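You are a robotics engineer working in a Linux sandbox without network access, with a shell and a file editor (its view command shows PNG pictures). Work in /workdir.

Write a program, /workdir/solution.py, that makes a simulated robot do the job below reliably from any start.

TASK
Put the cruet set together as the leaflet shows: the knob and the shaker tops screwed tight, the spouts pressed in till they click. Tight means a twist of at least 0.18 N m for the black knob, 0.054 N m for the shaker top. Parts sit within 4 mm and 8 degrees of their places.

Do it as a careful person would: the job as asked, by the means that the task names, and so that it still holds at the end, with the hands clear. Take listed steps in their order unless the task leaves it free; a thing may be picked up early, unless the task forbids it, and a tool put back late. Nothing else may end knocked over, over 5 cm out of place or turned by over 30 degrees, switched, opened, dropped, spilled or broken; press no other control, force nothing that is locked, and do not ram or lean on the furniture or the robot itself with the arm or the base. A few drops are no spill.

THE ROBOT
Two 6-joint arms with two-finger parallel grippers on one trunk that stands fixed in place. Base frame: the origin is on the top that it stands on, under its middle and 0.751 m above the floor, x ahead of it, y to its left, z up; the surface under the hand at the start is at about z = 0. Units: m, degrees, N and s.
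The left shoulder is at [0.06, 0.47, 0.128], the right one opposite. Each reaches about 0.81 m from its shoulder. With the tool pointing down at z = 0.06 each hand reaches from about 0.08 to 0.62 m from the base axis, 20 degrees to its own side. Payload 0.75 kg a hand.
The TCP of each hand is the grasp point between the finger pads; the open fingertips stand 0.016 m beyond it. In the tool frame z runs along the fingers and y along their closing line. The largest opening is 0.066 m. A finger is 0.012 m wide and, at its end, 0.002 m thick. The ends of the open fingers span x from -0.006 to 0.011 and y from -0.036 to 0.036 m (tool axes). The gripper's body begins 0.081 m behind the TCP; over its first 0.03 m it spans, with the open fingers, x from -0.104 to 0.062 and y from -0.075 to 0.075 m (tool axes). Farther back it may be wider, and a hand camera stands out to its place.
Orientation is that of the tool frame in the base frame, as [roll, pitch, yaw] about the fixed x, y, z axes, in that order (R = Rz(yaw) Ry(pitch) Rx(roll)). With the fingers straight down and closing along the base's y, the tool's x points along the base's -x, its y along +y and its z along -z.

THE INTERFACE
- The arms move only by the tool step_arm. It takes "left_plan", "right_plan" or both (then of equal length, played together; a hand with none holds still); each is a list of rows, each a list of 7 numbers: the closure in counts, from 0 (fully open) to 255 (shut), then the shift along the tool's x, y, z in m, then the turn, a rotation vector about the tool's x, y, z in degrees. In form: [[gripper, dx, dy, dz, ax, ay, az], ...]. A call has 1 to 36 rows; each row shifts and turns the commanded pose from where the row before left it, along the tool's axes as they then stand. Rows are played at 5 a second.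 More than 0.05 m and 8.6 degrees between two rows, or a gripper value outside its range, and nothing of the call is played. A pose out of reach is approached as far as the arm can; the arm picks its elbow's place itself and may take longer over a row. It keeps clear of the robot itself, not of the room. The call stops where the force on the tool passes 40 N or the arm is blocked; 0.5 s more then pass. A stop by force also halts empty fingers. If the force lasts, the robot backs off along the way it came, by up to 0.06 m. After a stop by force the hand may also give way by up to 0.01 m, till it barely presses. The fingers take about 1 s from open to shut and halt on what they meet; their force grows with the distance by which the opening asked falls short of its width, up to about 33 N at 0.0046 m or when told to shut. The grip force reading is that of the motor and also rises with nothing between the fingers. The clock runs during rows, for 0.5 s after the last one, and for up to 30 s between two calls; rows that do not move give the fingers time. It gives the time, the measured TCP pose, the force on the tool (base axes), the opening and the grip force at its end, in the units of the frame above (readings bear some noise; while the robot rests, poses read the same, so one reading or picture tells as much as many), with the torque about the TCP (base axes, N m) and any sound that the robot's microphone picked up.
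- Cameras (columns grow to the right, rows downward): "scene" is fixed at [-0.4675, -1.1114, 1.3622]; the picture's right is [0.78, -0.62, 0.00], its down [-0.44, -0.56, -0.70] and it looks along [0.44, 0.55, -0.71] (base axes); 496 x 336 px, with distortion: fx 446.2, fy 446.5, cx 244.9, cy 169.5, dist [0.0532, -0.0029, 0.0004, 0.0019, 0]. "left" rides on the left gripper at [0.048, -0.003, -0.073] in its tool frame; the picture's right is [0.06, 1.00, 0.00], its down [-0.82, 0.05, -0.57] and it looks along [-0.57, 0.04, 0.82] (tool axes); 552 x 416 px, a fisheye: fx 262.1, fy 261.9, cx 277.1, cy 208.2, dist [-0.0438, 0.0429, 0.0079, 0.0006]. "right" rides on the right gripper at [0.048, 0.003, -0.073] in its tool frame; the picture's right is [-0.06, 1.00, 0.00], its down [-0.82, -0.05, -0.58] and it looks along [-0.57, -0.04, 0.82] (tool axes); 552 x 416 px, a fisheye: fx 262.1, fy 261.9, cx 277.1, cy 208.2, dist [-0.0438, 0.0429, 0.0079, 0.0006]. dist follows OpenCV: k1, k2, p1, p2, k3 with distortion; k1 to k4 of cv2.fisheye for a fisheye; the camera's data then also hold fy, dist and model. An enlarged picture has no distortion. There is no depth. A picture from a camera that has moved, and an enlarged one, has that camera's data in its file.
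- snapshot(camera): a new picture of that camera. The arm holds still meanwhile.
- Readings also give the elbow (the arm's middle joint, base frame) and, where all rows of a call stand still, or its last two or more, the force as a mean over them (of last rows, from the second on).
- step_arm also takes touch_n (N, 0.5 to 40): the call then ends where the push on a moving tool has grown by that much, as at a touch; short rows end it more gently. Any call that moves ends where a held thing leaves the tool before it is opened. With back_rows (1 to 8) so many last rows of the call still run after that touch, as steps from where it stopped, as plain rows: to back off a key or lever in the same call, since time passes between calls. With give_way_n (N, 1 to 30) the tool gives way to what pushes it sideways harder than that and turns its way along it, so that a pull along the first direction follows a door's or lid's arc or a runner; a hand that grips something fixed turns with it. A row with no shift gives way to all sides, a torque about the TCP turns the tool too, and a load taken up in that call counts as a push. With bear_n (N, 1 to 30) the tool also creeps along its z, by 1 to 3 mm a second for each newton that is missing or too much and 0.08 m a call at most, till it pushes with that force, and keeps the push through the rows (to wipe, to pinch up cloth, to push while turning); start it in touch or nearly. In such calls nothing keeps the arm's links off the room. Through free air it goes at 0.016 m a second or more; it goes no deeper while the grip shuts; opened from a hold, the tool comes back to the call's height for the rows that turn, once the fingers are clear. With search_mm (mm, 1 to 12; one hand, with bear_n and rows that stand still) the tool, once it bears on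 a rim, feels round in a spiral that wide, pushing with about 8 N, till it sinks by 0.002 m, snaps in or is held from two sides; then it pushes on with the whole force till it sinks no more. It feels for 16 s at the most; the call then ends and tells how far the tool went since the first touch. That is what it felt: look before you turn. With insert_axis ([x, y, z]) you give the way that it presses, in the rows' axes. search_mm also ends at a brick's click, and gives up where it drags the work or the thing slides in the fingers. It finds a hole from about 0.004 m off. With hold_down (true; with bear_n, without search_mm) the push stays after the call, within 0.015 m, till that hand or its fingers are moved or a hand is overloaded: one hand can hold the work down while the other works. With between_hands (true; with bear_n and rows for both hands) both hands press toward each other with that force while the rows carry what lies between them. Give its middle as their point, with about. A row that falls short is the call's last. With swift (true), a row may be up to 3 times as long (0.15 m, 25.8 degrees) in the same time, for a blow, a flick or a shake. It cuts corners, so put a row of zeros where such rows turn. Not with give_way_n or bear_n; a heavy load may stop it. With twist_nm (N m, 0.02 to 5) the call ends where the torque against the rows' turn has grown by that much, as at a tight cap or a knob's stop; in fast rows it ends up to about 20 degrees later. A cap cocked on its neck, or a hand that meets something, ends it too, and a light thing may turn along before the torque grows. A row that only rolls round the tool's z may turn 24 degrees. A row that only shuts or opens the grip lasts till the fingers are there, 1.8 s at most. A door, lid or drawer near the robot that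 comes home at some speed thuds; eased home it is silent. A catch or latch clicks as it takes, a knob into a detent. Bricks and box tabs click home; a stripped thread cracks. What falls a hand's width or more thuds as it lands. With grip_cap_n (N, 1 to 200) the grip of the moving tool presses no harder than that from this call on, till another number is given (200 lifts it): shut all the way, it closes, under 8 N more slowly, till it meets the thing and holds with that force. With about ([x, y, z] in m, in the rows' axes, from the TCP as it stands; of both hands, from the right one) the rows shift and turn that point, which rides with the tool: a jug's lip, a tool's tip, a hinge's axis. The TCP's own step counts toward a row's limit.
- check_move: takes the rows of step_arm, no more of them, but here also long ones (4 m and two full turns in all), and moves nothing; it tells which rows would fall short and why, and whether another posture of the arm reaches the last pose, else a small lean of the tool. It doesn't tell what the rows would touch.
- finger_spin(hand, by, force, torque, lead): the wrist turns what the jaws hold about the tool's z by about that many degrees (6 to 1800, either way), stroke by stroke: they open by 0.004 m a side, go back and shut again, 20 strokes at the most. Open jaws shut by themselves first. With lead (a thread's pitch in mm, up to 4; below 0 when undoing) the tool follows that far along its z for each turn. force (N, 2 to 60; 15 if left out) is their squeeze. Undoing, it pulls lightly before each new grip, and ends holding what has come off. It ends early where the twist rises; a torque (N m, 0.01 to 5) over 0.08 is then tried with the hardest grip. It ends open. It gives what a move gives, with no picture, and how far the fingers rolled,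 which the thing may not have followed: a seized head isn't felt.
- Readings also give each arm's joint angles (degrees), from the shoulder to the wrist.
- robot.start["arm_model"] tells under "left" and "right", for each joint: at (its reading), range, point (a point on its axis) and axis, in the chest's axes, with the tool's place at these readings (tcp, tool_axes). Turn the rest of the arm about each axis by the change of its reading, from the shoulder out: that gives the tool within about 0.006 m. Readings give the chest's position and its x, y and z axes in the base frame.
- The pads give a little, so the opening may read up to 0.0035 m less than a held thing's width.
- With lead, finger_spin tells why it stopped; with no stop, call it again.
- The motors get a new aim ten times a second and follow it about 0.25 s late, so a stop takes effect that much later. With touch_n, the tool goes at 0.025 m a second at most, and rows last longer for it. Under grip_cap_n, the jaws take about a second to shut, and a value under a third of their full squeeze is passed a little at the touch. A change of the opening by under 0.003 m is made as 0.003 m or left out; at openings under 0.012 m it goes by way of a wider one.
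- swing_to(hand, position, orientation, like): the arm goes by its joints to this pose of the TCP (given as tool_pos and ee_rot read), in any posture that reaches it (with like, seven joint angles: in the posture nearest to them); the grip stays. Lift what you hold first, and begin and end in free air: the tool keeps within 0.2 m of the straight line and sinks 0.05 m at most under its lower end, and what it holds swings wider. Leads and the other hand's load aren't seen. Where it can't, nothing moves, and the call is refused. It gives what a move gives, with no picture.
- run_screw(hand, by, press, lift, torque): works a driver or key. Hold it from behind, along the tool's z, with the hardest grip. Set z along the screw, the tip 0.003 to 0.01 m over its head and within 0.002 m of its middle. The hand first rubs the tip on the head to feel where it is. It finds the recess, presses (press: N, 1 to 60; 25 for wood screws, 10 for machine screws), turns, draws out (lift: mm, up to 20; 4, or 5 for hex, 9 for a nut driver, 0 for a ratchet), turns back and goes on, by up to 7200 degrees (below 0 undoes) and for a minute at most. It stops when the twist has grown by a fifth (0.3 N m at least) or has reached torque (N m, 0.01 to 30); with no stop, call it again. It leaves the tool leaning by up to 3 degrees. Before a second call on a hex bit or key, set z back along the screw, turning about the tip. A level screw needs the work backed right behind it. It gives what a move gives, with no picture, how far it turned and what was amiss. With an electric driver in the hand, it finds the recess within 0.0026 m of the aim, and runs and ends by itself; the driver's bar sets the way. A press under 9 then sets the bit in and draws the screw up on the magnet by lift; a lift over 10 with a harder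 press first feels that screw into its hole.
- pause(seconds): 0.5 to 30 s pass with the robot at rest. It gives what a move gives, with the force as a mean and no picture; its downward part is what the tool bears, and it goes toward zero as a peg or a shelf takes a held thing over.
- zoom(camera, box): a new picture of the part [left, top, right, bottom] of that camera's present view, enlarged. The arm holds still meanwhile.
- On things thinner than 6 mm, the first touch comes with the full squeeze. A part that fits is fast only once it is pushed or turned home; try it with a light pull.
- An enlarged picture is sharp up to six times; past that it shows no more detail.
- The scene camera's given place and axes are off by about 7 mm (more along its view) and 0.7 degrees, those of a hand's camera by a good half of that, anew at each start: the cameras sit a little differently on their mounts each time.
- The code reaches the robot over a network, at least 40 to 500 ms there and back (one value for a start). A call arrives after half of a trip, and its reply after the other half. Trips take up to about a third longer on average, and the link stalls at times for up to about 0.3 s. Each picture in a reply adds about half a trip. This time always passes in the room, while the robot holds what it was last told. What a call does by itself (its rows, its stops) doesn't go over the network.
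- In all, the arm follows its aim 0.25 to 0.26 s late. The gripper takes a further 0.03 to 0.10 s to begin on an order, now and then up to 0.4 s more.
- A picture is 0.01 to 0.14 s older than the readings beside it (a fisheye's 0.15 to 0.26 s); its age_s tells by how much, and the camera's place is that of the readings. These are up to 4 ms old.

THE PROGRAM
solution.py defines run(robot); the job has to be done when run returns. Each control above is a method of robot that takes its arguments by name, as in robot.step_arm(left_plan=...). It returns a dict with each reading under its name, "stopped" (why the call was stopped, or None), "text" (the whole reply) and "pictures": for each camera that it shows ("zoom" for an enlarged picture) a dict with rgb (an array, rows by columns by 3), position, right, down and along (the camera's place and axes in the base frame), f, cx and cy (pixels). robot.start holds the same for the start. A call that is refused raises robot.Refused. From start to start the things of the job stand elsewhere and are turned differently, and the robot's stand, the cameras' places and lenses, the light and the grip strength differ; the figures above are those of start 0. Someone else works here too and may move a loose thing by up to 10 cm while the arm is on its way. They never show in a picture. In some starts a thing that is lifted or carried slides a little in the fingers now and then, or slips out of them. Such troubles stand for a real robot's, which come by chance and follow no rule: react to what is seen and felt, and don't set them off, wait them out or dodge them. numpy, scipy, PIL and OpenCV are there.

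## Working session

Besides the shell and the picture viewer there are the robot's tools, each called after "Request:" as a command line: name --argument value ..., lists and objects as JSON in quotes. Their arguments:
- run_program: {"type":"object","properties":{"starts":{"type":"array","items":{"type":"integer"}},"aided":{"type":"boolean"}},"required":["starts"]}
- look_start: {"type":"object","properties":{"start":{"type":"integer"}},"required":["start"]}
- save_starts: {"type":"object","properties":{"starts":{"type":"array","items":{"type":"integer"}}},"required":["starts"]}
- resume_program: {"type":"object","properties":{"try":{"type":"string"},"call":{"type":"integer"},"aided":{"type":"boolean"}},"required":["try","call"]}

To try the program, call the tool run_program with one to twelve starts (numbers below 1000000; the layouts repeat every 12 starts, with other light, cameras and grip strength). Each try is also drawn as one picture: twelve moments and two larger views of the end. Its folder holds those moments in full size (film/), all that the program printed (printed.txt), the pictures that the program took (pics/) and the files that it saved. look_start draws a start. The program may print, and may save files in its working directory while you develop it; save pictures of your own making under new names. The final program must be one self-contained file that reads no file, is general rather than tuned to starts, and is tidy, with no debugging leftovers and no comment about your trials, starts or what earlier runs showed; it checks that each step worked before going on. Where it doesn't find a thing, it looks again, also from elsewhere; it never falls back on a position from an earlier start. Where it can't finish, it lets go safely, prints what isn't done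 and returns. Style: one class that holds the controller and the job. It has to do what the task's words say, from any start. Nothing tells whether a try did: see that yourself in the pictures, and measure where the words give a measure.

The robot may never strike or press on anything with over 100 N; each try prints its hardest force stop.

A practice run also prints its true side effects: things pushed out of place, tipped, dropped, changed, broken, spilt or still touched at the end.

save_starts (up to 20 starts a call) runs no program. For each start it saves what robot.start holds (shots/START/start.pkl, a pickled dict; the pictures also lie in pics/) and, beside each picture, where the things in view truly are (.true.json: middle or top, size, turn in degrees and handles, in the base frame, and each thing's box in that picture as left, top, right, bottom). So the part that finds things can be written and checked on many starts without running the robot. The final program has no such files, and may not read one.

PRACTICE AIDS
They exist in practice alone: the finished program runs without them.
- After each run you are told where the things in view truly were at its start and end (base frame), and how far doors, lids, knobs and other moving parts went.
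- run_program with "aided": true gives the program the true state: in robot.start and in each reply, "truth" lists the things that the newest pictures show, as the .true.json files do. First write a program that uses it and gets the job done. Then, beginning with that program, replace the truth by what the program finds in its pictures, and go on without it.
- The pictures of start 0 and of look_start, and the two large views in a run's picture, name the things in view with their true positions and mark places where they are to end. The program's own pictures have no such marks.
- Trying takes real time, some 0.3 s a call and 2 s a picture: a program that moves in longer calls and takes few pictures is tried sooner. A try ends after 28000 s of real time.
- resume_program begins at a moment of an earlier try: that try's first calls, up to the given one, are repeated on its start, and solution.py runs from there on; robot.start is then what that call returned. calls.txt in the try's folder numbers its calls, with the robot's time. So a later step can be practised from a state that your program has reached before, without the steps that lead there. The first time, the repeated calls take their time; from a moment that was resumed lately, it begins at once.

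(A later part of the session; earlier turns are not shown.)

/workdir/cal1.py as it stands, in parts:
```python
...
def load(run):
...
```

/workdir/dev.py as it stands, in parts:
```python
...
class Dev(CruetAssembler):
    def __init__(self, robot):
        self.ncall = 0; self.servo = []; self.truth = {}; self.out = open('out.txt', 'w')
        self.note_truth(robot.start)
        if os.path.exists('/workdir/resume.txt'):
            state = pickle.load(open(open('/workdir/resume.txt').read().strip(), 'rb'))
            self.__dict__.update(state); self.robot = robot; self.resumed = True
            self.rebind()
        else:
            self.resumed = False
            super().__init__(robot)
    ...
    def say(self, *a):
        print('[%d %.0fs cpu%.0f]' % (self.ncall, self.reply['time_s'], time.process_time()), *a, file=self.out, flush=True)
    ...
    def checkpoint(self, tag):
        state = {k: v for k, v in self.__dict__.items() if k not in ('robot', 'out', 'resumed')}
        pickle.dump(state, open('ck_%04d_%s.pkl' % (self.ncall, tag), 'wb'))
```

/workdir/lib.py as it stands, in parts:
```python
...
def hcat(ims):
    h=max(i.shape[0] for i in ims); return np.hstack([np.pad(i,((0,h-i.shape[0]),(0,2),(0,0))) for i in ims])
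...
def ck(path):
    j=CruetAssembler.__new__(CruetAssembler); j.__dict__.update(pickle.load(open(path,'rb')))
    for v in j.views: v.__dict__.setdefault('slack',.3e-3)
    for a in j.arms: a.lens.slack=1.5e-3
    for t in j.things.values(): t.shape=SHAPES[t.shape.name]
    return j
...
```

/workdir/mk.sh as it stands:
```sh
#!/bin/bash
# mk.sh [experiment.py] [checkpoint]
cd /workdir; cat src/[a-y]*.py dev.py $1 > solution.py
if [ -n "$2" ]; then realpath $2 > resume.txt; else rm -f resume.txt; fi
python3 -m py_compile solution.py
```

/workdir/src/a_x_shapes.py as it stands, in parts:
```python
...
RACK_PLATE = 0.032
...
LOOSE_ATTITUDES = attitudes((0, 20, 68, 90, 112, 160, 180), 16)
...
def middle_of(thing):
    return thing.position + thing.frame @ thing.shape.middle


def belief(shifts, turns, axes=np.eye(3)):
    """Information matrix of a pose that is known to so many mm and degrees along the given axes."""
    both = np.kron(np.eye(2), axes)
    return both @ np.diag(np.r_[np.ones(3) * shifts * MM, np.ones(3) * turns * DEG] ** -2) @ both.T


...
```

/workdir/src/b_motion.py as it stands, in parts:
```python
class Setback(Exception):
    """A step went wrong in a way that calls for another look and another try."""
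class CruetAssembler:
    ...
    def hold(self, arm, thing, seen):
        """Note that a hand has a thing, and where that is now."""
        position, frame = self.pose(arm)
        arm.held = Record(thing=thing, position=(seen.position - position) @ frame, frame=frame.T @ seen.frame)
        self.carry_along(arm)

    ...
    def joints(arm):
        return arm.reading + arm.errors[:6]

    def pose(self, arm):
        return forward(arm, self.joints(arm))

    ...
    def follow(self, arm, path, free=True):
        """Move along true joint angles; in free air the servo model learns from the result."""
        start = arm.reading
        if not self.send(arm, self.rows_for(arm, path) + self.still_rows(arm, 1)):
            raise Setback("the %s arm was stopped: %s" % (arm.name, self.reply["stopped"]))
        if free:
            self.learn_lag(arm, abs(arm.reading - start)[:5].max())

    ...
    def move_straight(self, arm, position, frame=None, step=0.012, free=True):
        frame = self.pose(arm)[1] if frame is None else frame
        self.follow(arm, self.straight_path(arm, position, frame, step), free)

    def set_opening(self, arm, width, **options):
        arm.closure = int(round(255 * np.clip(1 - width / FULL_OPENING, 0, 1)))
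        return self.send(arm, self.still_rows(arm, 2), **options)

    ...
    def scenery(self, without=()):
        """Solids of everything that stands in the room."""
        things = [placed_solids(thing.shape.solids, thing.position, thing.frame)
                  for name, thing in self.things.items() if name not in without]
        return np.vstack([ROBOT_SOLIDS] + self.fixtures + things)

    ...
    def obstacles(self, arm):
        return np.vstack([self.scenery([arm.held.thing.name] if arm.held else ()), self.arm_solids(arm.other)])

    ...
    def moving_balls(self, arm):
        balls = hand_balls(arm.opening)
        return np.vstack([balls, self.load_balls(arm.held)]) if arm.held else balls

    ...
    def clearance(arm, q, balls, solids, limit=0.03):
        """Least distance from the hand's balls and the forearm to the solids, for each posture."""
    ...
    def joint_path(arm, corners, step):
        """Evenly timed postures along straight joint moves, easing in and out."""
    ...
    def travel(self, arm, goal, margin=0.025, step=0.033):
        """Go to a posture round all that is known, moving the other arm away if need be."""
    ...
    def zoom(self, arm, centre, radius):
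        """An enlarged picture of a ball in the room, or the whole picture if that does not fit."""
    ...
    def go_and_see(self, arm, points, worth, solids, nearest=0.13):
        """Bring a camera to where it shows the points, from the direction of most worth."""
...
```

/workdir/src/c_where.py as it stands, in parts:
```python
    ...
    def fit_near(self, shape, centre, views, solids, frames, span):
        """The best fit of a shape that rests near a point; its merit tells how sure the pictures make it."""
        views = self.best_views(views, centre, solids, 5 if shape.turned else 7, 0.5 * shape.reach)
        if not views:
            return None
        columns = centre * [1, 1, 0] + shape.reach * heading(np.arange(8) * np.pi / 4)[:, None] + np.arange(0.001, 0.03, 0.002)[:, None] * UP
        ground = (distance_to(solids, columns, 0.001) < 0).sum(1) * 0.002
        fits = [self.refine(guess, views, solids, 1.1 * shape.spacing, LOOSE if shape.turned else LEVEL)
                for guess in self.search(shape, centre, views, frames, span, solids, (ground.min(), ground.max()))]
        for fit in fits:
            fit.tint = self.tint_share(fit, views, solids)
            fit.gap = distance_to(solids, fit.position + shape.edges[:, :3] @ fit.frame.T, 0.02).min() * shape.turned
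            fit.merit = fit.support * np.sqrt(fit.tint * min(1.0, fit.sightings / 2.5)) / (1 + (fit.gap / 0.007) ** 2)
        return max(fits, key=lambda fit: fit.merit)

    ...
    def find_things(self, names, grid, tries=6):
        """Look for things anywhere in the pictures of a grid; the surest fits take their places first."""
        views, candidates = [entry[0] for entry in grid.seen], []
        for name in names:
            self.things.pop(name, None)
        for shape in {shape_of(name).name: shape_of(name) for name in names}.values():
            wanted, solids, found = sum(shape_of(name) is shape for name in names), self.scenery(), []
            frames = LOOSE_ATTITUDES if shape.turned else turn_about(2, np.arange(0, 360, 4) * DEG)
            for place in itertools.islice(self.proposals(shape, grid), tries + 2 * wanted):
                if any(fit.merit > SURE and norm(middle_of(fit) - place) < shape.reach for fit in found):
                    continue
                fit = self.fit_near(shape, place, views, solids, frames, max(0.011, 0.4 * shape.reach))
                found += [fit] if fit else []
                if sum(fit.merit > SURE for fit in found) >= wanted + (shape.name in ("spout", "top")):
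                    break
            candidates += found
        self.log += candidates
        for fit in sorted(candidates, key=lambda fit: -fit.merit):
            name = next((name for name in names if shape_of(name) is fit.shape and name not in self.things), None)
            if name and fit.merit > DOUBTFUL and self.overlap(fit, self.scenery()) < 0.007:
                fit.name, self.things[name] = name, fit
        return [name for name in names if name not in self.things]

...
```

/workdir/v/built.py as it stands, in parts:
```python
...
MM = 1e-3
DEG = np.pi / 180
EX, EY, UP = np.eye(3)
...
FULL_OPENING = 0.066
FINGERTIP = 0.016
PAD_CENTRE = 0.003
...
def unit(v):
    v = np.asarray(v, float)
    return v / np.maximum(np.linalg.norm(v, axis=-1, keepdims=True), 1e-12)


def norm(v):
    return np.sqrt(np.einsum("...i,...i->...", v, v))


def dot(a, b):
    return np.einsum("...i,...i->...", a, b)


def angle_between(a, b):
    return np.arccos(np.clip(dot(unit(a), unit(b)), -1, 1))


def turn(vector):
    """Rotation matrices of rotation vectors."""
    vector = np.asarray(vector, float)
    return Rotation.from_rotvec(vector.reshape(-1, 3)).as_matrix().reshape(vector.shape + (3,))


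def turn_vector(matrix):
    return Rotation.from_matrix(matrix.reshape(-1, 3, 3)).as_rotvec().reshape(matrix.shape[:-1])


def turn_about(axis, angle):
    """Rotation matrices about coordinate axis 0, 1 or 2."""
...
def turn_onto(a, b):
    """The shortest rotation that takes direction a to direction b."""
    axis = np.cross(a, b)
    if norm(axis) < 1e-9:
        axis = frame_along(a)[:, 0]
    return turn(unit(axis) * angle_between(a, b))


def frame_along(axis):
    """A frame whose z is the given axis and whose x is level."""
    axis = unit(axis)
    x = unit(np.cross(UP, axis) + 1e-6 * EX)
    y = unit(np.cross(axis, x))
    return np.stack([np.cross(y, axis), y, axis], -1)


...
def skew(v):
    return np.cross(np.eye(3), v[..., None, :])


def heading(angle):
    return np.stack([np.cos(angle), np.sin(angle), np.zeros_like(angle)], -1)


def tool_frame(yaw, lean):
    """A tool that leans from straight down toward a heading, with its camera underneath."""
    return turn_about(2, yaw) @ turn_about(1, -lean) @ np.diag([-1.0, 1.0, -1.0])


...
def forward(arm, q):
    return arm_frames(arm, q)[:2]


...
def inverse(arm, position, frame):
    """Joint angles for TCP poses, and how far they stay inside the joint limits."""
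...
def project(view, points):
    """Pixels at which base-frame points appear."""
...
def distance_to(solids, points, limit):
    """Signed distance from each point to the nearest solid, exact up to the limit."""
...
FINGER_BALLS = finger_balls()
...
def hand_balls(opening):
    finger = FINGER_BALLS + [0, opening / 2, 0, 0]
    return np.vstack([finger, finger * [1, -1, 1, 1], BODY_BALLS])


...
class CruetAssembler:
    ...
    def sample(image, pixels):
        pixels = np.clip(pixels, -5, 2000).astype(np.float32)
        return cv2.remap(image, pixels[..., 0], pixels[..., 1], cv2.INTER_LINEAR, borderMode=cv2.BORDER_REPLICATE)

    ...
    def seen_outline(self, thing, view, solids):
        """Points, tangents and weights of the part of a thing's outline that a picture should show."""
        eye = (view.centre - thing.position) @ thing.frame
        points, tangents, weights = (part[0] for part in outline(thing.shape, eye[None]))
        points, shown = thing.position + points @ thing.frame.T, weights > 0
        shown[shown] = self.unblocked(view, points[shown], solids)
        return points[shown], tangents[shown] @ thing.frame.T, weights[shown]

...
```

```bash
cd /workdir; cat >> src/a_x_shapes.py <<'E'

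# Where the pads may take each shape: from height, to height, radius (mm).
BOTTLE_BANDS, CASTER_BANDS = [(35, 73, 22), (94, 107, 12.2)], [(25, 56, 18)]
GRIP_BANDS = {"stand": [(150, 180, 4)], "rack": [(33, 52, 12)], "stem": [(35, 95, 11)], "collar": [(0, 10, 16)],
              "knob": [(14, 29, 17)], "oil": BOTTLE_BANDS, "vinegar": BOTTLE_BANDS, "spout": [(12, 23, 12.5)],
              "salt": CASTER_BANDS, "pepper": CASTER_BANDS, "sugar": CASTER_BANDS, "top": [(0, 13, 17)],
              "pot": [(15, 46, 18)], "liner": [(20, 54, 14)], "lid": [(7, 15, 16)], "dipper": [(26, 42, 7.5)]}

# The leaflet's steps: the part, what carries it, its place on that and how deep it goes in (mm).
STEPS = {name: Record(name=name, carrier=carrier, place=np.array(place) * MM, depth=depth * MM) for name, carrier, place, depth in (
    ("rack", "stand", (0, 0, 14), 139), ("stem", "stand", (0, 0, 66), 116), ("collar", "stand", (0, 0, 161), 21),
    ("knob", "stand", (0, 0, 171), 11), ("oil", "rack", (22, 70, 0), 32), ("vinegar", "rack", (22, -70, 0), 32),
    ("spout 1", "oil", (0, 0, 96), 12), ("spout 2", "vinegar", (0, 0, 96), 12), ("salt", "rack", (-50, 78, 0), 32),
    ("pepper", "rack", (-50, 26, 0), 32), ("sugar", "rack", (-50, -26, 0), 32), ("top 1", "salt", (0, 0, 58), 10),
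    ("top 2", "pepper", (0, 0, 58), 10), ("top 3", "sugar", (0, 0, 58), 10), ("pot", "rack", (-50, -78, 0), 32),
    ("liner", "pot", (0, 0, 4), 42), ("lid", "liner", (0, 0, 47), 7), ("dipper", "lid", (0, 0, -10), 26))}
HOVER = 0.007
PICK_PLAY, RELEASE_PLAY = 0.006, 0.004


def grasp_options(shape):
    """Ways to hold a shape across its axis: the tool's lean, its pose for yaw 0, the width, and the length of pad in touch."""
    options = []
    for low, high, radius in GRIP_BANDS[shape.name]:
        line = np.arange(low + 0.5, high)
        heights = np.arange(high + 2, low, -max(2.5, (high - low) / 5))
        for lean, height, depth in itertools.product(range(-135, 136, 15), heights, (11, 5)):
            frame = tool_frame(0.0, lean * DEG)
            position = (height * UP - frame @ [PAD_CENTRE / MM * (lean != 0), 0, depth]) * MM
            x, _, z = ((line[:, None] * UP - position / MM) @ frame).T
            touch = ((z < 16) & (z > -4) & (abs(x - 3.5) < 5 + 0.25 * (16 - z))).sum()
            balls = hand_balls((2 * radius + 2) * MM)
            gap = distance_to(shape.solids, position + balls[:, :3] @ frame.T, 0.05) - balls[:, 3]
            inside = (shape.hull - position) @ frame
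            if touch >= 6 and gap.min() > -0.5 * MM and gap[2 * len(FINGER_BALLS):].min() > 0.006:
                options.append(Record(lean=lean, position=position, frame=frame, width=2 * radius * MM, touch=touch * MM,
                                      height=height * MM, retreat=min(FINGERTIP - inside[:, 2].min(), 0.045) + 0.008))
    return options
E
cat > src/e_grasp.py <<'E'

    # ------------------------------------------------------------------ planning grasps

    def seat_of(self, name):
        """Where a part belongs, by what is known of its carrier now."""
        step = STEPS[name]
        carrier, frame = self.things[step.carrier], self.things["stand"].frame
        mouth = carrier.position + carrier.frame @ (step.place + step.depth * UP)
        return Record(position=mouth - step.depth * frame[:, 2], frame=frame, depth=step.depth, carrier=carrier)

    def ease(self, arm, positions, frames, openings, shifts, solids):
        """How well a hand can take poses and make the shifts from them: 1 at best, -inf where it cannot."""
        poses = positions + shifts
        q, slack = inverse(arm, poses, np.broadcast_to(frames, poses.shape + (3,)))
        slack = np.where((np.ptp(q, axis=0).max(-1) < 80 * DEG) & (frames[..., 2, 2] < 0.05), slack.min(0), -1)
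        gap, openings = np.full(slack.shape, -1.0), np.broadcast_to(openings, slack.shape)
        for opening in np.unique(openings):
            tried = (slack > DEG) & (openings == opening)
            gap[tried] = 0.008
            for postures in q:
                if tried.any():
                    gap[tried] = np.minimum(gap[tried], self.clearance(arm, postures[tried], hand_balls(opening), solids, 0.008))
                    tried &= gap > 1.5 * MM
        return np.where(gap > 1.5 * MM, 1 - (1 - gap / 0.008) ** 2 - 0.5 * np.exp(-abs(slack) / (8 * DEG)), -np.inf)

    def work_solids(self, name):
        """What a hand has to keep clear of while it handles a thing; it may come a little closer to the ground."""
        solids = self.scenery([name])
        solids[(solids[:, 2] < 0.006) & (solids[:, 12] > 0.1), 2] -= MM
        return solids

    def ease_at(self, arm, thing, goal, rise, grasps, yaws, play):
        """The ease of each grasp, turned by each yaw round the thing's axis, with the thing at a goal."""
        spins = goal.frame @ turn_about(2, yaws)
        positions = goal.position + np.einsum("yij,gj->gyi", spins, [grasp.position for grasp in grasps])
        frames = spins @ np.array([grasp.frame for grasp in grasps])[:, None]
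        back = -frames[..., 2] * np.array([grasp.retreat for grasp in grasps])[:, None, None]
        shifts = np.array([0 * back, back / 2, back, 0 * back + rise / 2 * UP, 0 * back + rise * UP])
        openings = np.minimum([[grasp.width + 2 * play] for grasp in grasps], FULL_OPENING)
        return self.ease(arm, positions, frames, openings, shifts, self.work_solids(thing.name)), positions, frames

    def plan_grasp(self, arm, thing, goal, rise, leans=None):
        """The best grasp with which an arm can both take a thing and lower it to a goal, or None."""
        grasps = [grasp for grasp in grasp_options(thing.shape) if leans is None or grasp.lean in leans]
        yaws = np.arange(24) * 15 * DEG
        here, _, frames = self.ease_at(arm, thing, thing, 0.025, grasps, yaws, PICK_PLAY)
        here -= 3 * abs(frames[..., 2, 1])
        possible = np.flatnonzero(np.isfinite(here).any(1))
        if not len(possible):
            return None
        grasps, here = [grasps[k] for k in possible], here[possible]
        there = self.ease_at(arm, thing, goal, rise, grasps, yaws, RELEASE_PLAY)[0]
        liking = [min(grasp.touch / 0.012, 1) - (grasp.lean / 100) ** 2 - 6 * abs(grasp.height - thing.shape.middle[2])
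                  for grasp in grasps]
        merit = here + (there.max(1, keepdims=True) if thing.shape.turned else there) + np.array(liking)[:, None]
        k, y = np.unravel_index(merit.argmax(), merit.shape)
        if not np.isfinite(merit[k, y]):
            return None
        grasp, spin = grasps[k], turn_about(2, yaws[y])
        grasp.position, grasp.frame, grasp.merit, grasp.arm = spin @ grasp.position, spin @ grasp.frame, merit[k, y], arm
        return grasp

    def plan_release(self, arm, goal, rise):
        """The attitude in which the held thing can best be lowered to a goal."""
        held = arm.held
        grasp = Record(position=-held.position @ held.frame, frame=held.frame.T, width=arm.grasp.width, retreat=arm.grasp.retreat)
        yaws = np.arange(72 if held.thing.shape.turned else 1) * 5 * DEG
        ease, positions, frames = (part[0] for part in self.ease_at(arm, held.thing, goal, rise, [grasp], yaws, RELEASE_PLAY))
        ease -= 0.08 * norm(inverse(arm, positions, frames)[0] - self.joints(arm))
        if not np.isfinite(ease.max()):
            raise Setback("the %s cannot be put in place as it is held" % held.thing.name)
        return goal.frame @ turn_about(2, yaws[ease.argmax()])
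E
cat > src/f_handle.py <<'E'

    # ------------------------------------------------------------------ looking closely

    def nearer_arm(self, point):
        free = [arm for arm in self.arms if not arm.held]
        return min(free, key=lambda arm: norm(point - arm.shoulder))

    def close_views(self, centre, radius, solids, count=2):
        """Enlarged pictures of a place from different sides."""
        arm, views = self.nearer_arm(centre), []
        points = centre + 0.5 * min(radius, 0.03) * np.vstack([heading(np.arange(5) * 0.4 * np.pi), UP])

        def worth(sights):
            taken = sum(dot(unit(sights[:, :2]), unit((view.centre - centre)[:2])) ** 2 for view in views)
            return -6 * (sights[:, 2] - 0.6) ** 2 - 1.5 * taken

        while len(views) < count and self.go_and_see(arm, points, worth, solids, 0.12 + radius):
            views.append(self.zoom(arm, centre, radius))
        return views

    def set_on_ground(self, thing):
        """Make a thing's pose agree with its resting on what lies under it."""
        if thing.frame[2, 2] > np.cos(4 * DEG):
            self.shift_thing(thing, np.zeros(3), turn_onto(thing.frame[:, 2], UP), middle_of(thing))
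        if thing.shape.turned:
            gap = distance_to(self.scenery([thing.name]), thing.position + thing.shape.hull @ thing.frame.T, 0.02).min()
            thing.position = thing.position - UP * gap * (abs(gap) < 0.004)

    @staticmethod
    def shift_thing(thing, shift, rotation, pivot):
        thing.position, thing.frame = pivot + shift + rotation @ (thing.position - pivot), rotation @ thing.frame

    def inspect(self, thing):
        """Look at a loose thing from two sides and note exactly how it lies."""
        shape, solids = thing.shape, self.scenery([thing.name])
        views = self.close_views(middle_of(thing), shape.reach + 0.012, solids)
        frames = LOOSE_ATTITUDES if shape.turned else turn_about(2, np.arange(-12, 13, 2) * DEG) @ thing.frame
        fit = self.fit_near(shape, middle_of(thing), views, solids, frames, 0.011)
        if fit is None or fit.merit < CLOSE_MERIT:
            raise Setback("the %s is not where it was" % thing.name)
        thing.position, thing.frame = fit.position, fit.frame
        if shape.name in ("stem", "collar") and thing.frame[2, 2] < 0:
            self.shift_thing(thing, np.zeros(3), turn(np.pi * thing.frame[:, 0]), middle_of(thing))
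        if shape.turned:
            thing.frame = frame_along(thing.frame[:, 2])
        self.set_on_ground(thing)

    # ------------------------------------------------------------------ picking up and setting down

    def steer(self, arm, position, frame, tolerance, step=0.008, point=np.zeros(3)):
        """Move straight to a pose in free air, and correct until a point of the tool is where it should be."""
        for _ in range(5):
            self.move_straight(arm, position, frame, step)
            origin, attitude = self.pose(arm)
            if norm((origin + attitude @ point - position - frame @ point) * [1, 1, 0.6]) < tolerance:
                return

    def pick(self, thing, grasp):
        arm, shape = grasp.arm, thing.shape

        def target(back):
            frame = thing.frame @ grasp.frame
            return thing.position + thing.frame @ grasp.position - back * frame[:, 2], frame

        self.travel(arm, inverse(arm, *target(grasp.retreat))[0])
        self.set_opening(arm, grasp.width + 2 * PICK_PLAY)
        view = self.zoom(arm, middle_of(thing), shape.reach + 0.012)
        view.slack = 0.3 * MM
        seen = self.refine(thing, [view], self.scenery([thing.name]), 1.5 * MM, belief((2.5, 2.5, 1), 0.7), 0.007)
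        if seen.support < 0.3:
            raise Setback("the %s is not where it was" % thing.name)
        thing.position, thing.frame = seen.position, seen.frame
        self.steer(arm, *target(0.7 * grasp.retreat), 1.5 * MM)
        self.steer(arm, *target(0), 1.6 * MM)
        self.set_opening(arm, 0, grip_cap_n=GRIP_FORCE if shape.turned else 200)
        if not -4.5 * MM < arm.opening - grasp.width < 2 * MM:
            raise Setback("the %s was not gripped properly" % thing.name)
        position, frame = self.pose(arm)
        contact, across = thing.position + grasp.height * thing.frame[:, 2], frame[:, 1]
        axis = thing.frame[:, 2] - across * (thing.frame[:, 2] @ across)
        self.shift_thing(thing, across * ((position - contact) @ across), turn_onto(thing.frame[:, 2], axis), contact)
        arm.grasp = grasp
        self.hold(arm, thing, thing)
        self.move_straight(arm, position + 0.025 * UP, frame, 0.008)
        self.check_grip(arm)

    def check_grip(self, arm):
        """See whether the held thing is still in the fingers, and how it sits there."""
        thing = arm.held.thing
        if arm.opening < arm.grasp.width - 5 * MM:
            raise Setback("the %s has slipped out of the fingers" % thing.name)
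        view = self.zoom(arm, middle_of(thing), thing.shape.reach + 0.008)
        view.slack = 0.4 * MM
        prior = belief((1.2, 0.6, 1.2), (0.6, 1.2, 0.6), self.pose(arm)[1])
        self.hold(arm, thing, self.refine(thing, [view], self.scenery([thing.name]), 1.5 * MM, prior, 0.004))

    @staticmethod
    def tool_for(arm, position, frame):
        """The TCP pose that puts the held thing at a pose."""
        attitude = frame @ arm.held.frame.T
        return position - attitude @ arm.held.position, attitude

    def release(self, arm):
        """Let go, and back the fingers away from the thing."""
        arm.held = None
        self.set_opening(arm, arm.grasp.width + 2 * RELEASE_PLAY)
        position, frame = self.pose(arm)
        self.move_straight(arm, position - arm.grasp.retreat * frame[:, 2], frame, 0.008)

    def level_route(self, arm, goal):
        """A way to a posture on which the held thing only turns about the vertical, or None."""
        start = self.joints(arm)
        (origin, attitude), (position, frame) = forward(arm, start), forward(arm, goal)
        change = frame @ attitude.T
        yaw, share = np.arctan2(change[1, 0] - change[0, 1], change[0, 0] + change[1, 1]), np.linspace(0, 1, 16)
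        tilts = turn(share[:, None] * turn_vector(turn_about(2, -yaw) @ change))
        balls, solids = self.moving_balls(arm), self.obstacles(arm)
        needed = min(self.clearance(arm, np.array([start, goal]), balls, solids).min() - MM, 0.015)
        for up, way in itertools.product((0, 0.02, 0.04, 0.07, 0.11), (yaw, yaw - np.sign(yaw) * 2 * np.pi)):
            points = origin + share[:, None] * (position - origin)
            points[:, 2] = points[:, 2].max() + up
            corners, slack = inverse(arm, points, turn_about(2, share * way) @ tilts @ attitude)
            corners = [start, *corners, goal]
            if slack.min() > -3 * DEG and abs(np.diff(corners, axis=0)).max() < 70 * DEG and \
                    self.clearance(arm, self.joint_path(arm, corners, 0.012), balls, solids).min() > needed:
                return corners
        return None

    def carry(self, arm, position, frame):
        """Bring the held thing to a pose, the last part of the way from above."""
        tool, attitude = self.tool_for(arm, position, frame)
        above, slack = inverse(arm, tool + np.array([[0.018], [0.009], [0]]) * UP, np.array([attitude] * 3))
        goal = above[np.argmax(slack > 0)]
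        corners = None if arm.held.thing.shape.turned else self.level_route(arm, goal)
        if corners:
            self.follow(arm, self.joint_path(arm, corners, 0.016))
        else:
            self.travel(arm, goal, 0.02, 0.026)
        self.check_grip(arm)
        self.move_straight(arm, *self.tool_for(arm, position, frame), 0.008)

    def set_down(self, arm, goal):
        thing = arm.held.thing
        frame = self.plan_release(arm, goal, 0.02)
        self.carry(arm, goal.position + 0.012 * UP, frame)
        self.move_straight(arm, *self.tool_for(arm, goal.position - MM * UP, frame), 0.003, free=False)
        self.release(arm)
        thing.position, thing.frame = np.r_[thing.position[:2], goal.position[2]], turn_onto(thing.frame[:, 2], frame[:, 2]) @ thing.frame

    # ------------------------------------------------------------------ putting parts in place

    def register(self, views, thing):
        """Correct pictures from one camera pose so that a thing lies in them where it is believed to be."""
        fit = self.refine(thing, views[:1], self.scenery([thing.name]), 1.2 * MM, belief(0.01, 0.01), 0.003)
        if fit.support < 0.3 or fit.tally[0, 1] < 8:
            return []
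        for view in views:
            view.centre, view.slack = view.centre - fit.shifts[0], 0.15 * MM
        return views

    def sight_in(self, arm, seat):
        """Measure where the held part hangs against its seat, from two sides."""
        part, views = arm.held.thing, []
        mouth = seat.position + seat.depth * seat.frame[:, 2]
        if part.name == "rack":
            mouth = mouth + RACK_PLATE * UP
        points = np.vstack([mouth + 0.012 * heading(np.arange(6) * np.pi / 3) + height * UP for height in (-0.004, 0.022)])
        solids = self.scenery([part.name, seat.carrier.name])

        def worth(sights):
            taken = sum(dot(unit(sights[:, :2]), unit((view.centre - mouth)[:2])) ** 2 for view in views)
            return -6 * (sights[:, 2] - (0.3 if part.shape.turned else 0.0)) ** 2 - 3 * taken

        for camera in (arm, arm.other, arm.other, arm.other):
            if camera is not arm and not self.go_and_see(camera, points, worth, solids, 0.2):
                break
            pictures = [self.zoom(camera, mouth + 0.005 * UP, 0.036)]
            if part.shape.reach > 0.03 and camera is not arm:
                pictures.append(self.zoom(camera, middle_of(part), part.shape.reach + 0.008))
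            views += self.register(pictures, seat.carrier)
            if views:
                fit = self.refine(part, views, self.scenery([part.name]), 1.2 * MM, belief(3, 1.2), 0.006)
                lever = np.hstack([np.eye(3), skew(middle_of(fit) - mouth)])[:2]
                if fit.support > 0.35 and np.linalg.eigvalsh(lever @ fit.spread @ lever.T).max() < (0.45 * MM) ** 2 and camera is not arm:
                    self.hold(arm, part, fit)
                    return
        raise Setback("the %s cannot be seen over its place" % part.name)

    def line_up(self, arm, name):
        """Bring the held part exactly over its seat; returns the seat, turned as the part is."""
        seat = self.seat_of(name)
        seat.frame = self.plan_release(arm, seat, seat.depth + HOVER)
        hover = seat.position + (seat.depth + HOVER) * seat.frame[:, 2]
        self.carry(arm, hover + (0 if arm.held.thing.shape.turned else 0.015) * UP, seat.frame)
        self.sight_in(arm, seat)
        self.steer(arm, *self.tool_for(arm, hover - 0.003 * UP, seat.frame), 0.8 * MM, point=arm.held.position)
        return seat

    def height_over(self, arm, seat):
        return (arm.held.thing.position - seat.position) @ seat.frame[:, 2]

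    def lower(self, arm, seat, height, step):
        """Lower the held part to a height over its seat; returns by how much it falls short."""
        self.move_straight(arm, *self.tool_for(arm, seat.position + height * seat.frame[:, 2], seat.frame), step, free=False)
        return self.height_over(arm, seat) - height
E
cat >> src/a_x_shapes.py <<'E'


CLOSE_MERIT = 0.3
GRIP_FORCE = 22
E
python3 - <<'E'
p='/workdir/src/c_where.py'; s=open(p).read()
s=s.replace("min(1.0, fit.sightings / 2.5)","min(1.0, fit.sightings / min(2.5, 0.7 * len(views)))")
s=s.replace("        self.log += candidates\n","")
open(p,'w').write(s)
p='/workdir/dev.py'; s=open(p).read()
s=s.replace("        self.ncall = 0; self.servo = []; self.truth = {};","        self.ncall = 0; self.truth = {}; self.trace = []; self.tracing = True;")
s=s.replace("self.__dict__.update(state); self.robot = robot;","self.__dict__.update(state); self.trace = []; self.robot = robot;")
s=s.replace("if k not in ('robot', 'out', 'resumed')}","if k not in ('robot', 'out', 'resumed', 'trace')}")
s+='''        self.flush_trace()
    def picture(self, view, fit, solids, shift=0, size=260):
        sh = fit.shape; c = middle_of(fit); rad = sh.reach * 1.3 + .004
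        if view.dist is None and view.size[0] / 2 / view.focal[0] * norm(c - view.centre) < rad:
            c = view.centre + view.frame[:, 2] * norm(c - view.centre); rad = view.size[0] / 2 / view.focal[0] * norm(c - view.centre)
        ax = frame_along(c - view.centre); m = np.linspace(-rad, rad, size); P = c - m[None, :, None] * ax[:, 0] - m[:, None, None] * ax[:, 1]
        im = (255 * (self.sample(view.rgb, project(view, P))[:, :, ::-1] / 255.) ** .7).astype(np.uint8).copy()
        p = self.seen_outline(fit, view, solids)[0] + shift
        l = (p - view.centre) @ ax; uv = -l[:, :2] / l[:, 2:] * norm(c - view.centre) / rad * (size - 1) / 2 + (size - 1) / 2
        for q in uv: cv2.circle(im, tuple(np.round(q * 16).astype(int).tolist()), 14, (255, 0, 255), -1, cv2.LINE_AA, 4)
        return im
    def show(self, fit, views, solids, tag):
        for v, sft, t in zip(views, fit.shifts, fit.tally):
            im = self.picture(v, fit, solids, sft)
            cv2.putText(im, '%d %s %s %s %.2f' % (self.ncall, tag, fit.shape.name, v.arm.name[0], t[0] / (t[1] + 1e-9)), (2, 11), 0, .4, (0, 255, 255), 1); self.trace.append(im)
    def refine(self, thing, views, solids, *a, **k):
        import sys
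        fit = super().refine(thing, views, solids, *a, **k); who = sys._getframe(1).f_code.co_name
        fit.dev = (views, solids) if who in ('fit_near', '<listcomp>') else None
        if self.tracing and who not in ('fit_near', '<listcomp>', '<genexpr>', 'find_boards'):
            self.show(fit, views, solids, who[:8])
            self.say('  ', who, thing.shape.name, 'sup %.2f n %.0f' % (fit.support, fit.tally[:, 1].sum()), 'd', (middle_of(fit) - middle_of(thing)) / MM, 'rot', turn_vector(fit.frame @ thing.frame.T) / DEG, 'sh', np.round(norm(np.array(fit.shifts)) / MM, 1), 'sd', np.sqrt(np.diag(fit.spread))[:3] / MM)
        return fit
    def fit_near(self, shape, centre, *a, **k):
        import sys
        fit = super().fit_near(shape, centre, *a, **k); who = sys._getframe(1).f_code.co_name
        if fit is not None:
            views, solids = fit.dev; fit.dev = None
            if self.tracing and who != 'find_things':
                self.show(fit, views, solids, who[:8])
                self.say('  ', who, shape.name, 'merit %.2f sup %.2f tint %.2f' % (fit.merit, fit.support, fit.tint), 'd', (middle_of(fit) - centre) / MM, 'tilt %.1f' % (angle_between(fit.frame[:, 2], UP) / DEG))
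        return fit
    def flush_trace(self):
        for k in range(0, len(self.trace), 24):
            ims = self.trace[k:k + 24]; ims = ims + [0 * ims[0]] * (-len(ims) % 6)
            cv2.imwrite('trace%d.jpg' % (k // 24), np.vstack([np.hstack(ims[i:i + 6]) for i in range(0, len(ims), 6)]), [1, 88])
    def pick(self, thing, g):
        self.say('pick', thing.name, g.arm.name, 'lean', g.lean, 'h %.0f touch %.0f merit %.2f' % (g.height / MM, g.touch / MM, g.merit), 'z', (thing.frame @ g.frame)[:, 2])
        super().pick(thing, g); self.say('  width %.1f force %.1f' % (g.arm.opening / MM, self.reply[g.arm.name + '_finger_force']))
    def lower(self, arm, seat, height, step, *a, **k):
        r = super().lower(arm, seat, height, step, *a, **k); t = arm.held.thing
        self.say('  lower to %.1f short %.1f' % (height / MM, r / MM), 'off', ((t.position - seat.position) @ self.things['stand'].frame)[:2] / MM, 'F', self.reply.get(arm.name + '_mean force', self.reply[arm.name + '_ft_force']))
        return r
    def steer(self, arm, position, frame, *a, **k):
        n = self.ncall; super().steer(arm, position, frame, *a, **k); self.say('  steer', self.ncall - n, (self.pose(arm)[0] - position) / MM)
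    def film(self, arm, centre, radius, tag=''):
        v = self.zoom(arm, centre, radius); ax = frame_along(centre - v.centre); m = np.linspace(-radius, radius, 260)
        im = (255 * (self.sample(v.rgb, project(v, centre - m[None, :, None] * ax[:, 0] - m[:, None, None] * ax[:, 1]))[:, :, ::-1] / 255.) ** .7).astype(np.uint8).copy()
        cv2.putText(im, '%d %s' % (self.ncall, tag), (2, 11), 0, .4, (0, 255, 0), 1); self.trace.append(im); return v
def harness(body):
    def run(robot):
        d = Dev(robot)
        try: body(d)
        except Exception: d.say(traceback.format_exc()[-1200:])
        d.checkpoint('end')
    return run
'''
open(p,'w').write(s)
E
cat > t_plan.py <<'E'
from lib import *
for s in map(int,sys.argv[1:]):
    j=ck(f'sv/{s}_inv.pkl'); print('start',s)
    st=j.things['stand']; goal=Record(position=np.array([.265,.008,0]),frame=np.eye(3))
    for n in ['stand']+list(STEPS):
        if n not in j.things: continue
        t=j.things[n]; t0=time.process_time()
        if t.shape.turned:
            if t.frame[2,2]<-.5: j.shift_thing(t,np.zeros(3),turn(np.pi*t.frame[:,0]),middle_of(t))
            t.frame=frame_along(t.frame[:,2]); j.set_on_ground(t)
        if n!='stand':
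            if STEPS[n].carrier not in j.things: continue
            goal=j.seat_of(n)
        o=[]
        for arm in j.arms:
            g=j.plan_grasp(arm,t,goal,.02 if n=='stand' else goal.depth+HOVER)
            o.append('-' if g is None else '%s lean %d h %.0f touch %.0f m %.2f'%(arm.name[0],g.lean,g.height/MM,g.touch/MM,g.merit))
        print('  ',n,'T%.0f'%(angle_between(t.frame[:,2],UP)/DEG),o,'%.1fs'%(time.process_time()-t0))
        t.position,t.frame=goal.position,goal.frame
E
timeout 500 python3 t_plan.py 0 9
```

```text
start 0
   stand T0 ['l lean 15 h 152 touch 18 m 2.61', 'r lean 15 h 152 touch 18 m 2.60'] 0.5s
   rack T0 ['l lean -45 h 39 touch 19 m 2.70', '-'] 0.2s
   stem T0 ['l lean 15 h 49 touch 20 m 2.95', '-'] 0.3s
   collar T0 ['l lean -15 h 10 touch 6 m 2.28', '-'] 0.1s
   knob T0 ['l lean 15 h 16 touch 15 m 2.97', '-'] 0.3s
   oil T0 ['l lean -45 h 52 touch 19 m 2.53', 'r lean 60 h 52 touch 15 m 2.56'] 0.5s
   vinegar T90 ['-', 'r lean -30 h 52 touch 24 m 2.87'] 0.4s
   salt T0 ['l lean 45 h 52 touch 11 m 2.35', 'r lean -15 h 46 touch 16 m 2.86'] 0.2s
   pepper T0 ['-', 'r lean -30 h 46 touch 16 m 2.83'] 0.3s
   sugar T89 ['-', 'r lean 75 h 52 touch 11 m 0.77'] 0.1s
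   top 1 T0 ['l lean 0 h 10 touch 8 m 2.47', '-'] 0.2s
   top 2 T0 ['l lean 15 h 12 touch 6 m 2.44', 'r lean 60 h 15 touch 6 m 0.71'] 0.2s
   top 3 T7 ['l lean 15 h 15 touch 9 m 2.41', 'r lean 45 h 12 touch 8 m 1.48'] 0.2s
   pot T91 ['-', '-'] 0.1s
   liner T0 ['l lean 15 h 56 touch 9 m 2.09', 'r lean 45 h 56 touch 7 m 1.55'] 0.3s
   lid T0 ['l lean 15 h 12 touch 8 m 2.55', '-'] 0.2s
start 9
   stand T0 ['l lean -15 h 152 touch 18 m 2.56', 'r lean -15 h 152 touch 18 m 2.58'] 0.4s
   rack T0 ['l lean -45 h 39 touch 19 m 2.70', '-'] 0.2s
   stem T0 ['l lean 15 h 49 touch 20 m 2.95', '-'] 0.3s
   collar T0 ['l lean -15 h 10 touch 6 m 2.17', '-'] 0.1s
   knob T12 ['l lean -15 h 16 touch 15 m 2.96', '-'] 0.3s
   oil T0 ['-', 'r lean -60 h 52 touch 15 m 2.56'] 0.5s
   vinegar T0 ['-', 'r lean -15 h 52 touch 21 m 2.96'] 0.6s
   spout 1 T87 ['-', 'r lean 75 h 12 touch 7 m 1.53'] 0.2s
   salt T86 ['-', 'r lean -30 h 46 touch 16 m 2.71'] 0.2s
   sugar T0 ['-', 'r lean -30 h 46 touch 16 m 2.83'] 0.3s
   top 1 T24 ['l lean -30 h 10 touch 9 m 2.52', '-'] 0.3s
   top 3 T15 ['l lean 15 h 7 touch 11 m 2.60', '-'] 0.2s
   pot T23 ['l lean 60 h 42 touch 11 m 0.11', 'r lean 30 h 48 touch 10 m 2.33'] 0.2s
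   liner T0 ['l lean 15 h 56 touch 9 m 2.09', 'r lean 30 h 56 touch 10 m 1.90'] 0.3s
   lid T33 ['l lean 15 h 14 touch 6 m 2.36', 'r lean 45 h 14 touch 8 m 0.73'] 0.2s
```

```bash
cd /workdir; cat > x3.py <<'E'
def body(d):
    L, R = d.arms
    st = d.things['stand']; goal = Record(position=np.array([.265, .008, 0]), frame=np.eye(3))
    g = d.plan_grasp(L, st, goal, .02, [0, 15, -15]); d.pick(st, g); d.set_down(L, goal)
    d.inspect(st); d.say('stand', st.position / MM, turn_vector(st.frame) / DEG); d.checkpoint('stand')
    for n in ('rack', 'stem', 'collar'):
        t = d.things[n]; d.inspect(t); seat = d.seat_of(n)
        d.pick(t, d.plan_grasp(L, t, seat, seat.depth + HOVER)); d.checkpoint(n + '_held')
        seat = d.line_up(L, n)
        c = seat.position + seat.depth * UP + (n == 'rack') * .035 * UP
        d.film(R, c, .035, 'hover')
        for dz in (.003, .008, .016):
            short = d.lower(L, seat, seat.depth - dz, .003); d.film(R, c, .035, str(dz))
            if short > .004: return
        for h in np.arange(seat.depth - .04, 0, -.03):
            if d.lower(L, seat, h, .005) > .005: return
        d.lower(L, seat, -.001, .003); d.film(R, seat.position, .1, 'seated')
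        d.release(L); t.position, t.frame = seat.position, seat.frame; d.checkpoint(n + '_done')
run = harness(body)
E
./mk.sh x3.py sv/0_inv.pkl; python3 -c "
import pickle;d=pickle.load(open('sv/0_inv.pkl','rb'));print(d['ncall'],list(d))"
```

```text
43 ['ncall', 'servo', 'truth', 'reply', 'random', 'things', 'fixtures', 'views', 'arms', 'uncertainty', 'marks', 'log']
```

Request:
resume_program --try "013_start0" --call 43

```text
start 0: the program ran to its end; ended at 155 s after 47 calls; force stops 0; side effects: cruet gallery is still touched; picture: runs/016_start0/film.png
truly, at the start (base frame, m): cruet stand middle [0.282, 0.007, 0.091], turned -92.0 degrees; holed rack middle [0.376, 0.29, 0.036], turned -90.0 degrees; wooden stem middle [0.274, 0.39, 0.058], turned -90.0 degrees; white collar middle [0.269, 0.325, 0.015], turned -90.0 degrees; oil bottle middle [0.419, -0.165, 0.064], turned 56.0 degrees; vinegar bottle middle [0.437, -0.453, 0.022], turned -177.0 degrees; salt caster middle [0.339, -0.18, 0.044], turned -75.0 degrees; pepper caster middle [0.324, -0.256, 0.044], turned 153.0 degrees; sugar caster middle [0.12, -0.344, 0.018], turned -87.0 degrees; mustard pot middle [0.49, -0.246, 0.018], turned -88.0 degrees; blue liner middle [0.257, 0.211, 0.037], turned 113.0 degrees; mustard lid middle [0.205, 0.168, 0.018], turned -93.0 degrees; mustard dipper middle [0.219, -0.34, 0.05], turned -90.0 degrees; black knob middle [0.269, 0.26, 0.027], turned -90.0 degrees; pouring spout middle [0.285, -0.339, 0.022], turned -114.0 degrees; pouring spout middle [0.251, -0.241, 0.022], turned 102.0 degrees
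truly, at the end (base frame, m): cruet stand middle [0.256, 0.009, 0.091], turned -90.0 degrees; holed rack middle [0.258, 0.008, 0.18], turned -89.0 degrees; wooden stem middle [0.274, 0.39, 0.058], turned -90.0 degrees; white collar middle [0.269, 0.325, 0.015], turned -90.0 degrees; oil bottle middle [0.419, -0.165, 0.064], turned 56.0 degrees; vinegar bottle middle [0.437, -0.453, 0.022], turned -177.0 degrees; salt caster middle [0.339, -0.18, 0.044], turned -75.0 degrees; pepper caster middle [0.324, -0.256, 0.044], turned 153.0 degrees; sugar caster middle [0.12, -0.344, 0.018], turned -87.0 degrees; mustard pot middle [0.49, -0.246, 0.018], turned -88.0 degrees; blue liner middle [0.257, 0.211, 0.037], turned 113.0 degrees; mustard lid middle [0.205, 0.168, 0.018], turned -93.0 degrees; black knob middle [0.269, 0.26, 0.027], turned -90.0 degrees; pouring spout middle [0.285, -0.339, 0.022], turned -114.0 degrees; pouring spout middle [0.251, -0.241, 0.022], turned 102.0 degrees; shaker top middle [0.209, 0.39, 0.019], turned -90.0 degrees
```

```bash
cd /workdir; cat runs/016_start0/out.txt; ls runs/016_start0 | head -30; tail -3 runs/016_start0/calls.txt; head -5 runs/016_start0/calls.txt
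```

```text
[43 78s cpu1] pick stand left lean 15 h 152 touch 18 merit 2.61 z [ 0.12 -0.23 -0.97]
[46 84s cpu1]    pick stand sup 0.67 n 246 d [-0.35  0.14 -0.16] rot [-0.15  0.36 -0.06] sh [0.] sd [0.37 0.47 0.49]
[48 87s cpu1]   steer 2 [-0.01  0.12 -0.71]
[49 88s cpu1]   steer 1 [-0.23 -0.81  0.64]
[52 92s cpu1]    check_grip stand sup 0.65 n 181 d [ 0.65 -0.18 -0.51] rot [-0.53 -0.17  0.22] sh [0.2] sd [0.4  0.54 0.49]
[52 92s cpu1]   width 7.6 force 32.6
[54 94s cpu1]    check_grip stand sup 0.65 n 179 d [ 0.05 -0.06  0.06] rot [ 0.01 -0.    0.01] sh [0.] sd [0.41 0.56 0.49]
[62 107s cpu1]    inspect stand merit 0.58 sup 0.78 tint 0.62 d [ 0.48  0.32 -0.43] tilt 0.1
[62 107s cpu1] stand [265.19   7.95  -0.43] [-0.    0.    0.05]
[66 118s cpu2]    inspect rack merit 0.63 sup 0.78 tint 0.66 d [-0.6   0.17 -1.19] tilt 0.1
[66 118s cpu2] pick rack left lean -45 h 39 touch 19 merit 2.71 z [-0.35 -0.61 -0.71]
[69 123s cpu2]    pick rack sup 0.74 n 260 d [1.08 0.97 0.31] rot [ 0.29  0.08 -0.01] sh [0.] sd [0.32 0.33 0.34]
[70 124s cpu2]   steer 1 [0.48 1.17 0.48]
[71 126s cpu2]   steer 1 [-0.49  0.44  0.04]
[74 129s cpu2]    check_grip rack sup 0.77 n 183 d [-0.34 -0.27  0.05] rot [-0.17 -0.1   0.16] sh [0.1] sd [0.36 0.39 0.43]
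[74 129s cpu2]   width 23.0 force 33.4
[76 136s cpu2]    check_grip rack sup 0.79 n 185 d [-0.35 -0.16 -0.18] rot [0.03 0.16 0.05] sh [0.1] sd [0.36 0.39 0.43]
[78 138s cpu3]    register stand sup 0.08 n 51 d [ 0.  0. -0.] rot [ 0. -0.  0.] sh [1.7] sd [0.01 0.01 0.01]
[81 142s cpu3]    register stand sup 0.59 n 41 d [ 0.  0. -0.] rot [-0.  0.  0.] sh [1.6] sd [0.01 0.01 0.01]
[81 142s cpu3]    sight_in rack sup 0.54 n 363 d [ 2.18 -2.53  0.85] rot [-0.39 -0.19  0.17] sh [0.2 0.1] sd [1.13 0.96 0.16]
[84 149s cpu3]    register stand sup 0.55 n 42 d [-0.  0.  0.] rot [-0. -0.  0.] sh [2.2] sd [0.01 0.01 0.01]
[84 149s cpu3]    sight_in rack sup 0.54 n 878 d [-1.61 -2.56 -0.79] rot [-0.38 -0.41 -0.26] sh [0.1 0.5 0.5 0.2] sd [0.3  0.31 0.09]
[85 151s cpu3]   steer 1 [-0.1  -0.34 -0.28]
[87 153s cpu3]   lower to 136.0 short 2.8 off [ 0.42 -1.51] F [-0.2, 1.1, 5.2]
[89 154s cpu3]   lower to 131.0 short 7.8 off [ 0.84 -3.22] F [0.6, 0.3, 10.4]
calls.txt
ck_0062_stand.pkl
ck_0074_rack_held.pkl
ck_0090_end.pkl
film
film.png
out.txt
pics
printed.txt
solution.py
trace0.jpg
88 152.9 s zoom
89 154.4 s step_arm
90 154.5 s zoom
1 1.8 s step_arm
2 3.6 s step_arm
3 4.7 s swing_to
4 7.5 s step_arm
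5 8.4 s swing_to
```

View /workdir/runs/016_start0/trace0.jpg

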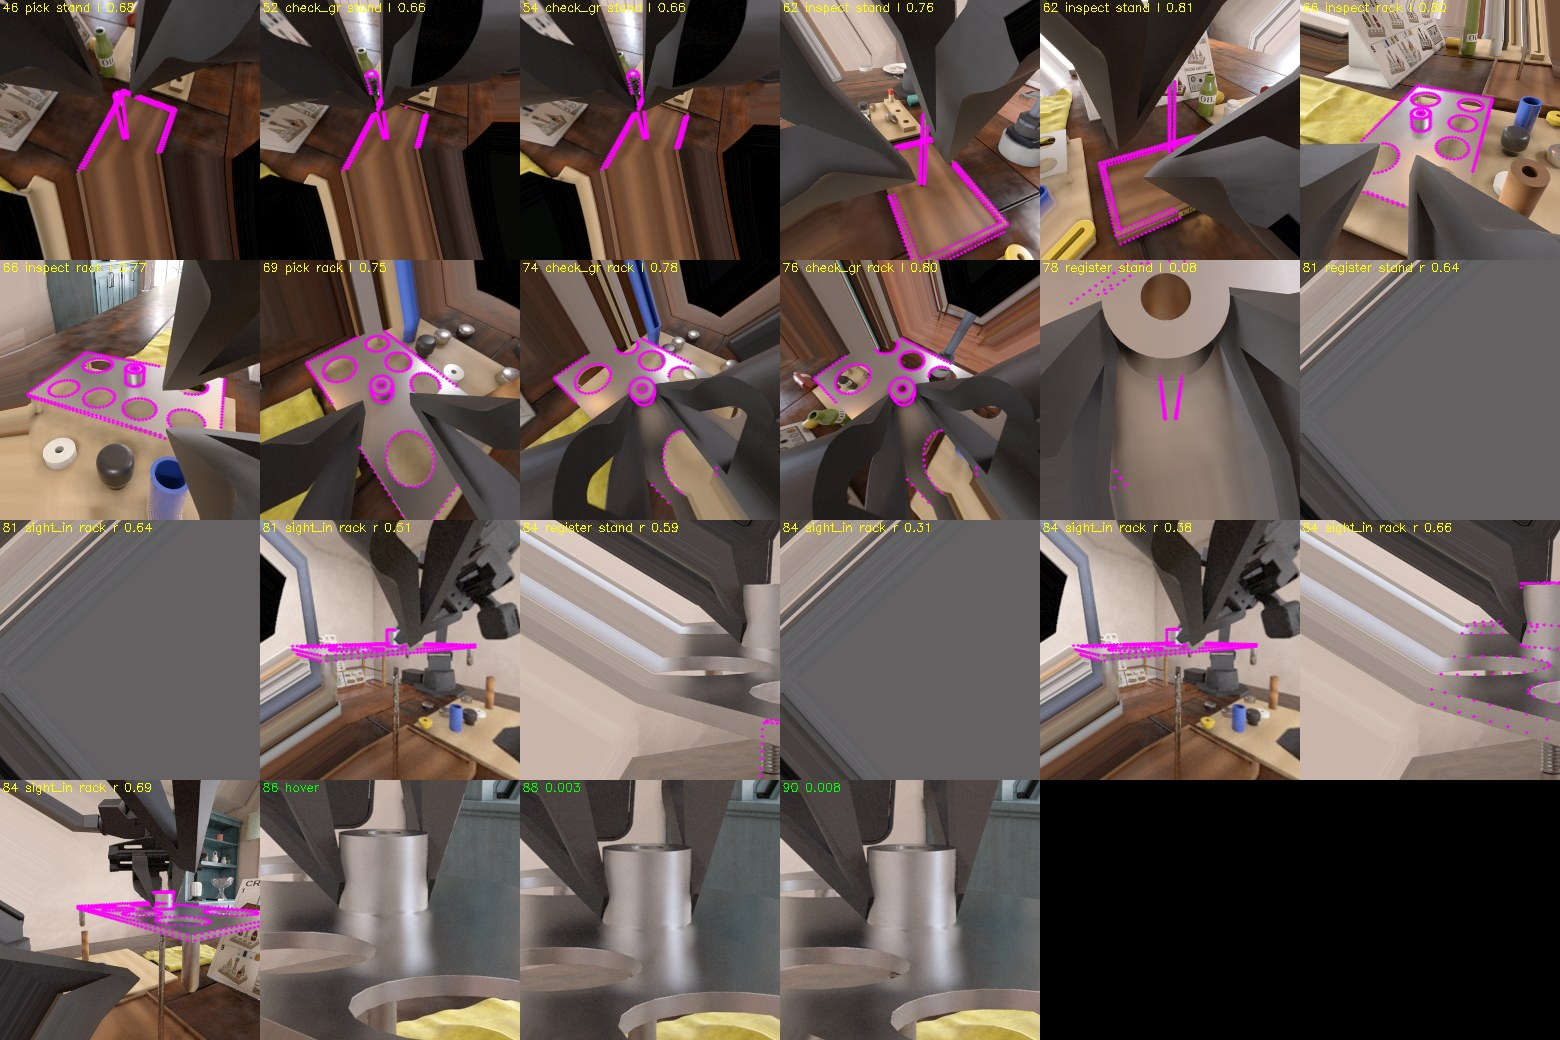

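```bash
cd /workdir; ls runs/016_start0/pics | grep png | tail -12; python3 - <<'E'
from lib import *
fs=sorted(glob.glob('runs/016_start0/pics/*.png'))[-7:-3]
cv2.imwrite('v/m.png',hcat([cv2.resize(cv2.imread(f),None,fx=.75,fy=.75) for f in fs]))
print(open(fs[0].replace('.png','.json')).read())
E
```

```text
084_zoom.png
087_left.png
093_left.png
096_left.png
098_zoom.png
100_zoom.png
101_right.png
104_zoom.png
105_zoom.png
107_zoom.png
109_zoom.png
111_zoom.png
{"position": [0.4121, -0.1296, 0.2127], "right": [-0.6844, -0.1281, 0.7178], "down": [0.6536, 0.3287, 0.6818], "along": [-0.3232, 0.9357, -0.1412], "f": 1192.2, "cx": -114.9, "cy": 765.1, "age_s": 0.194}
```

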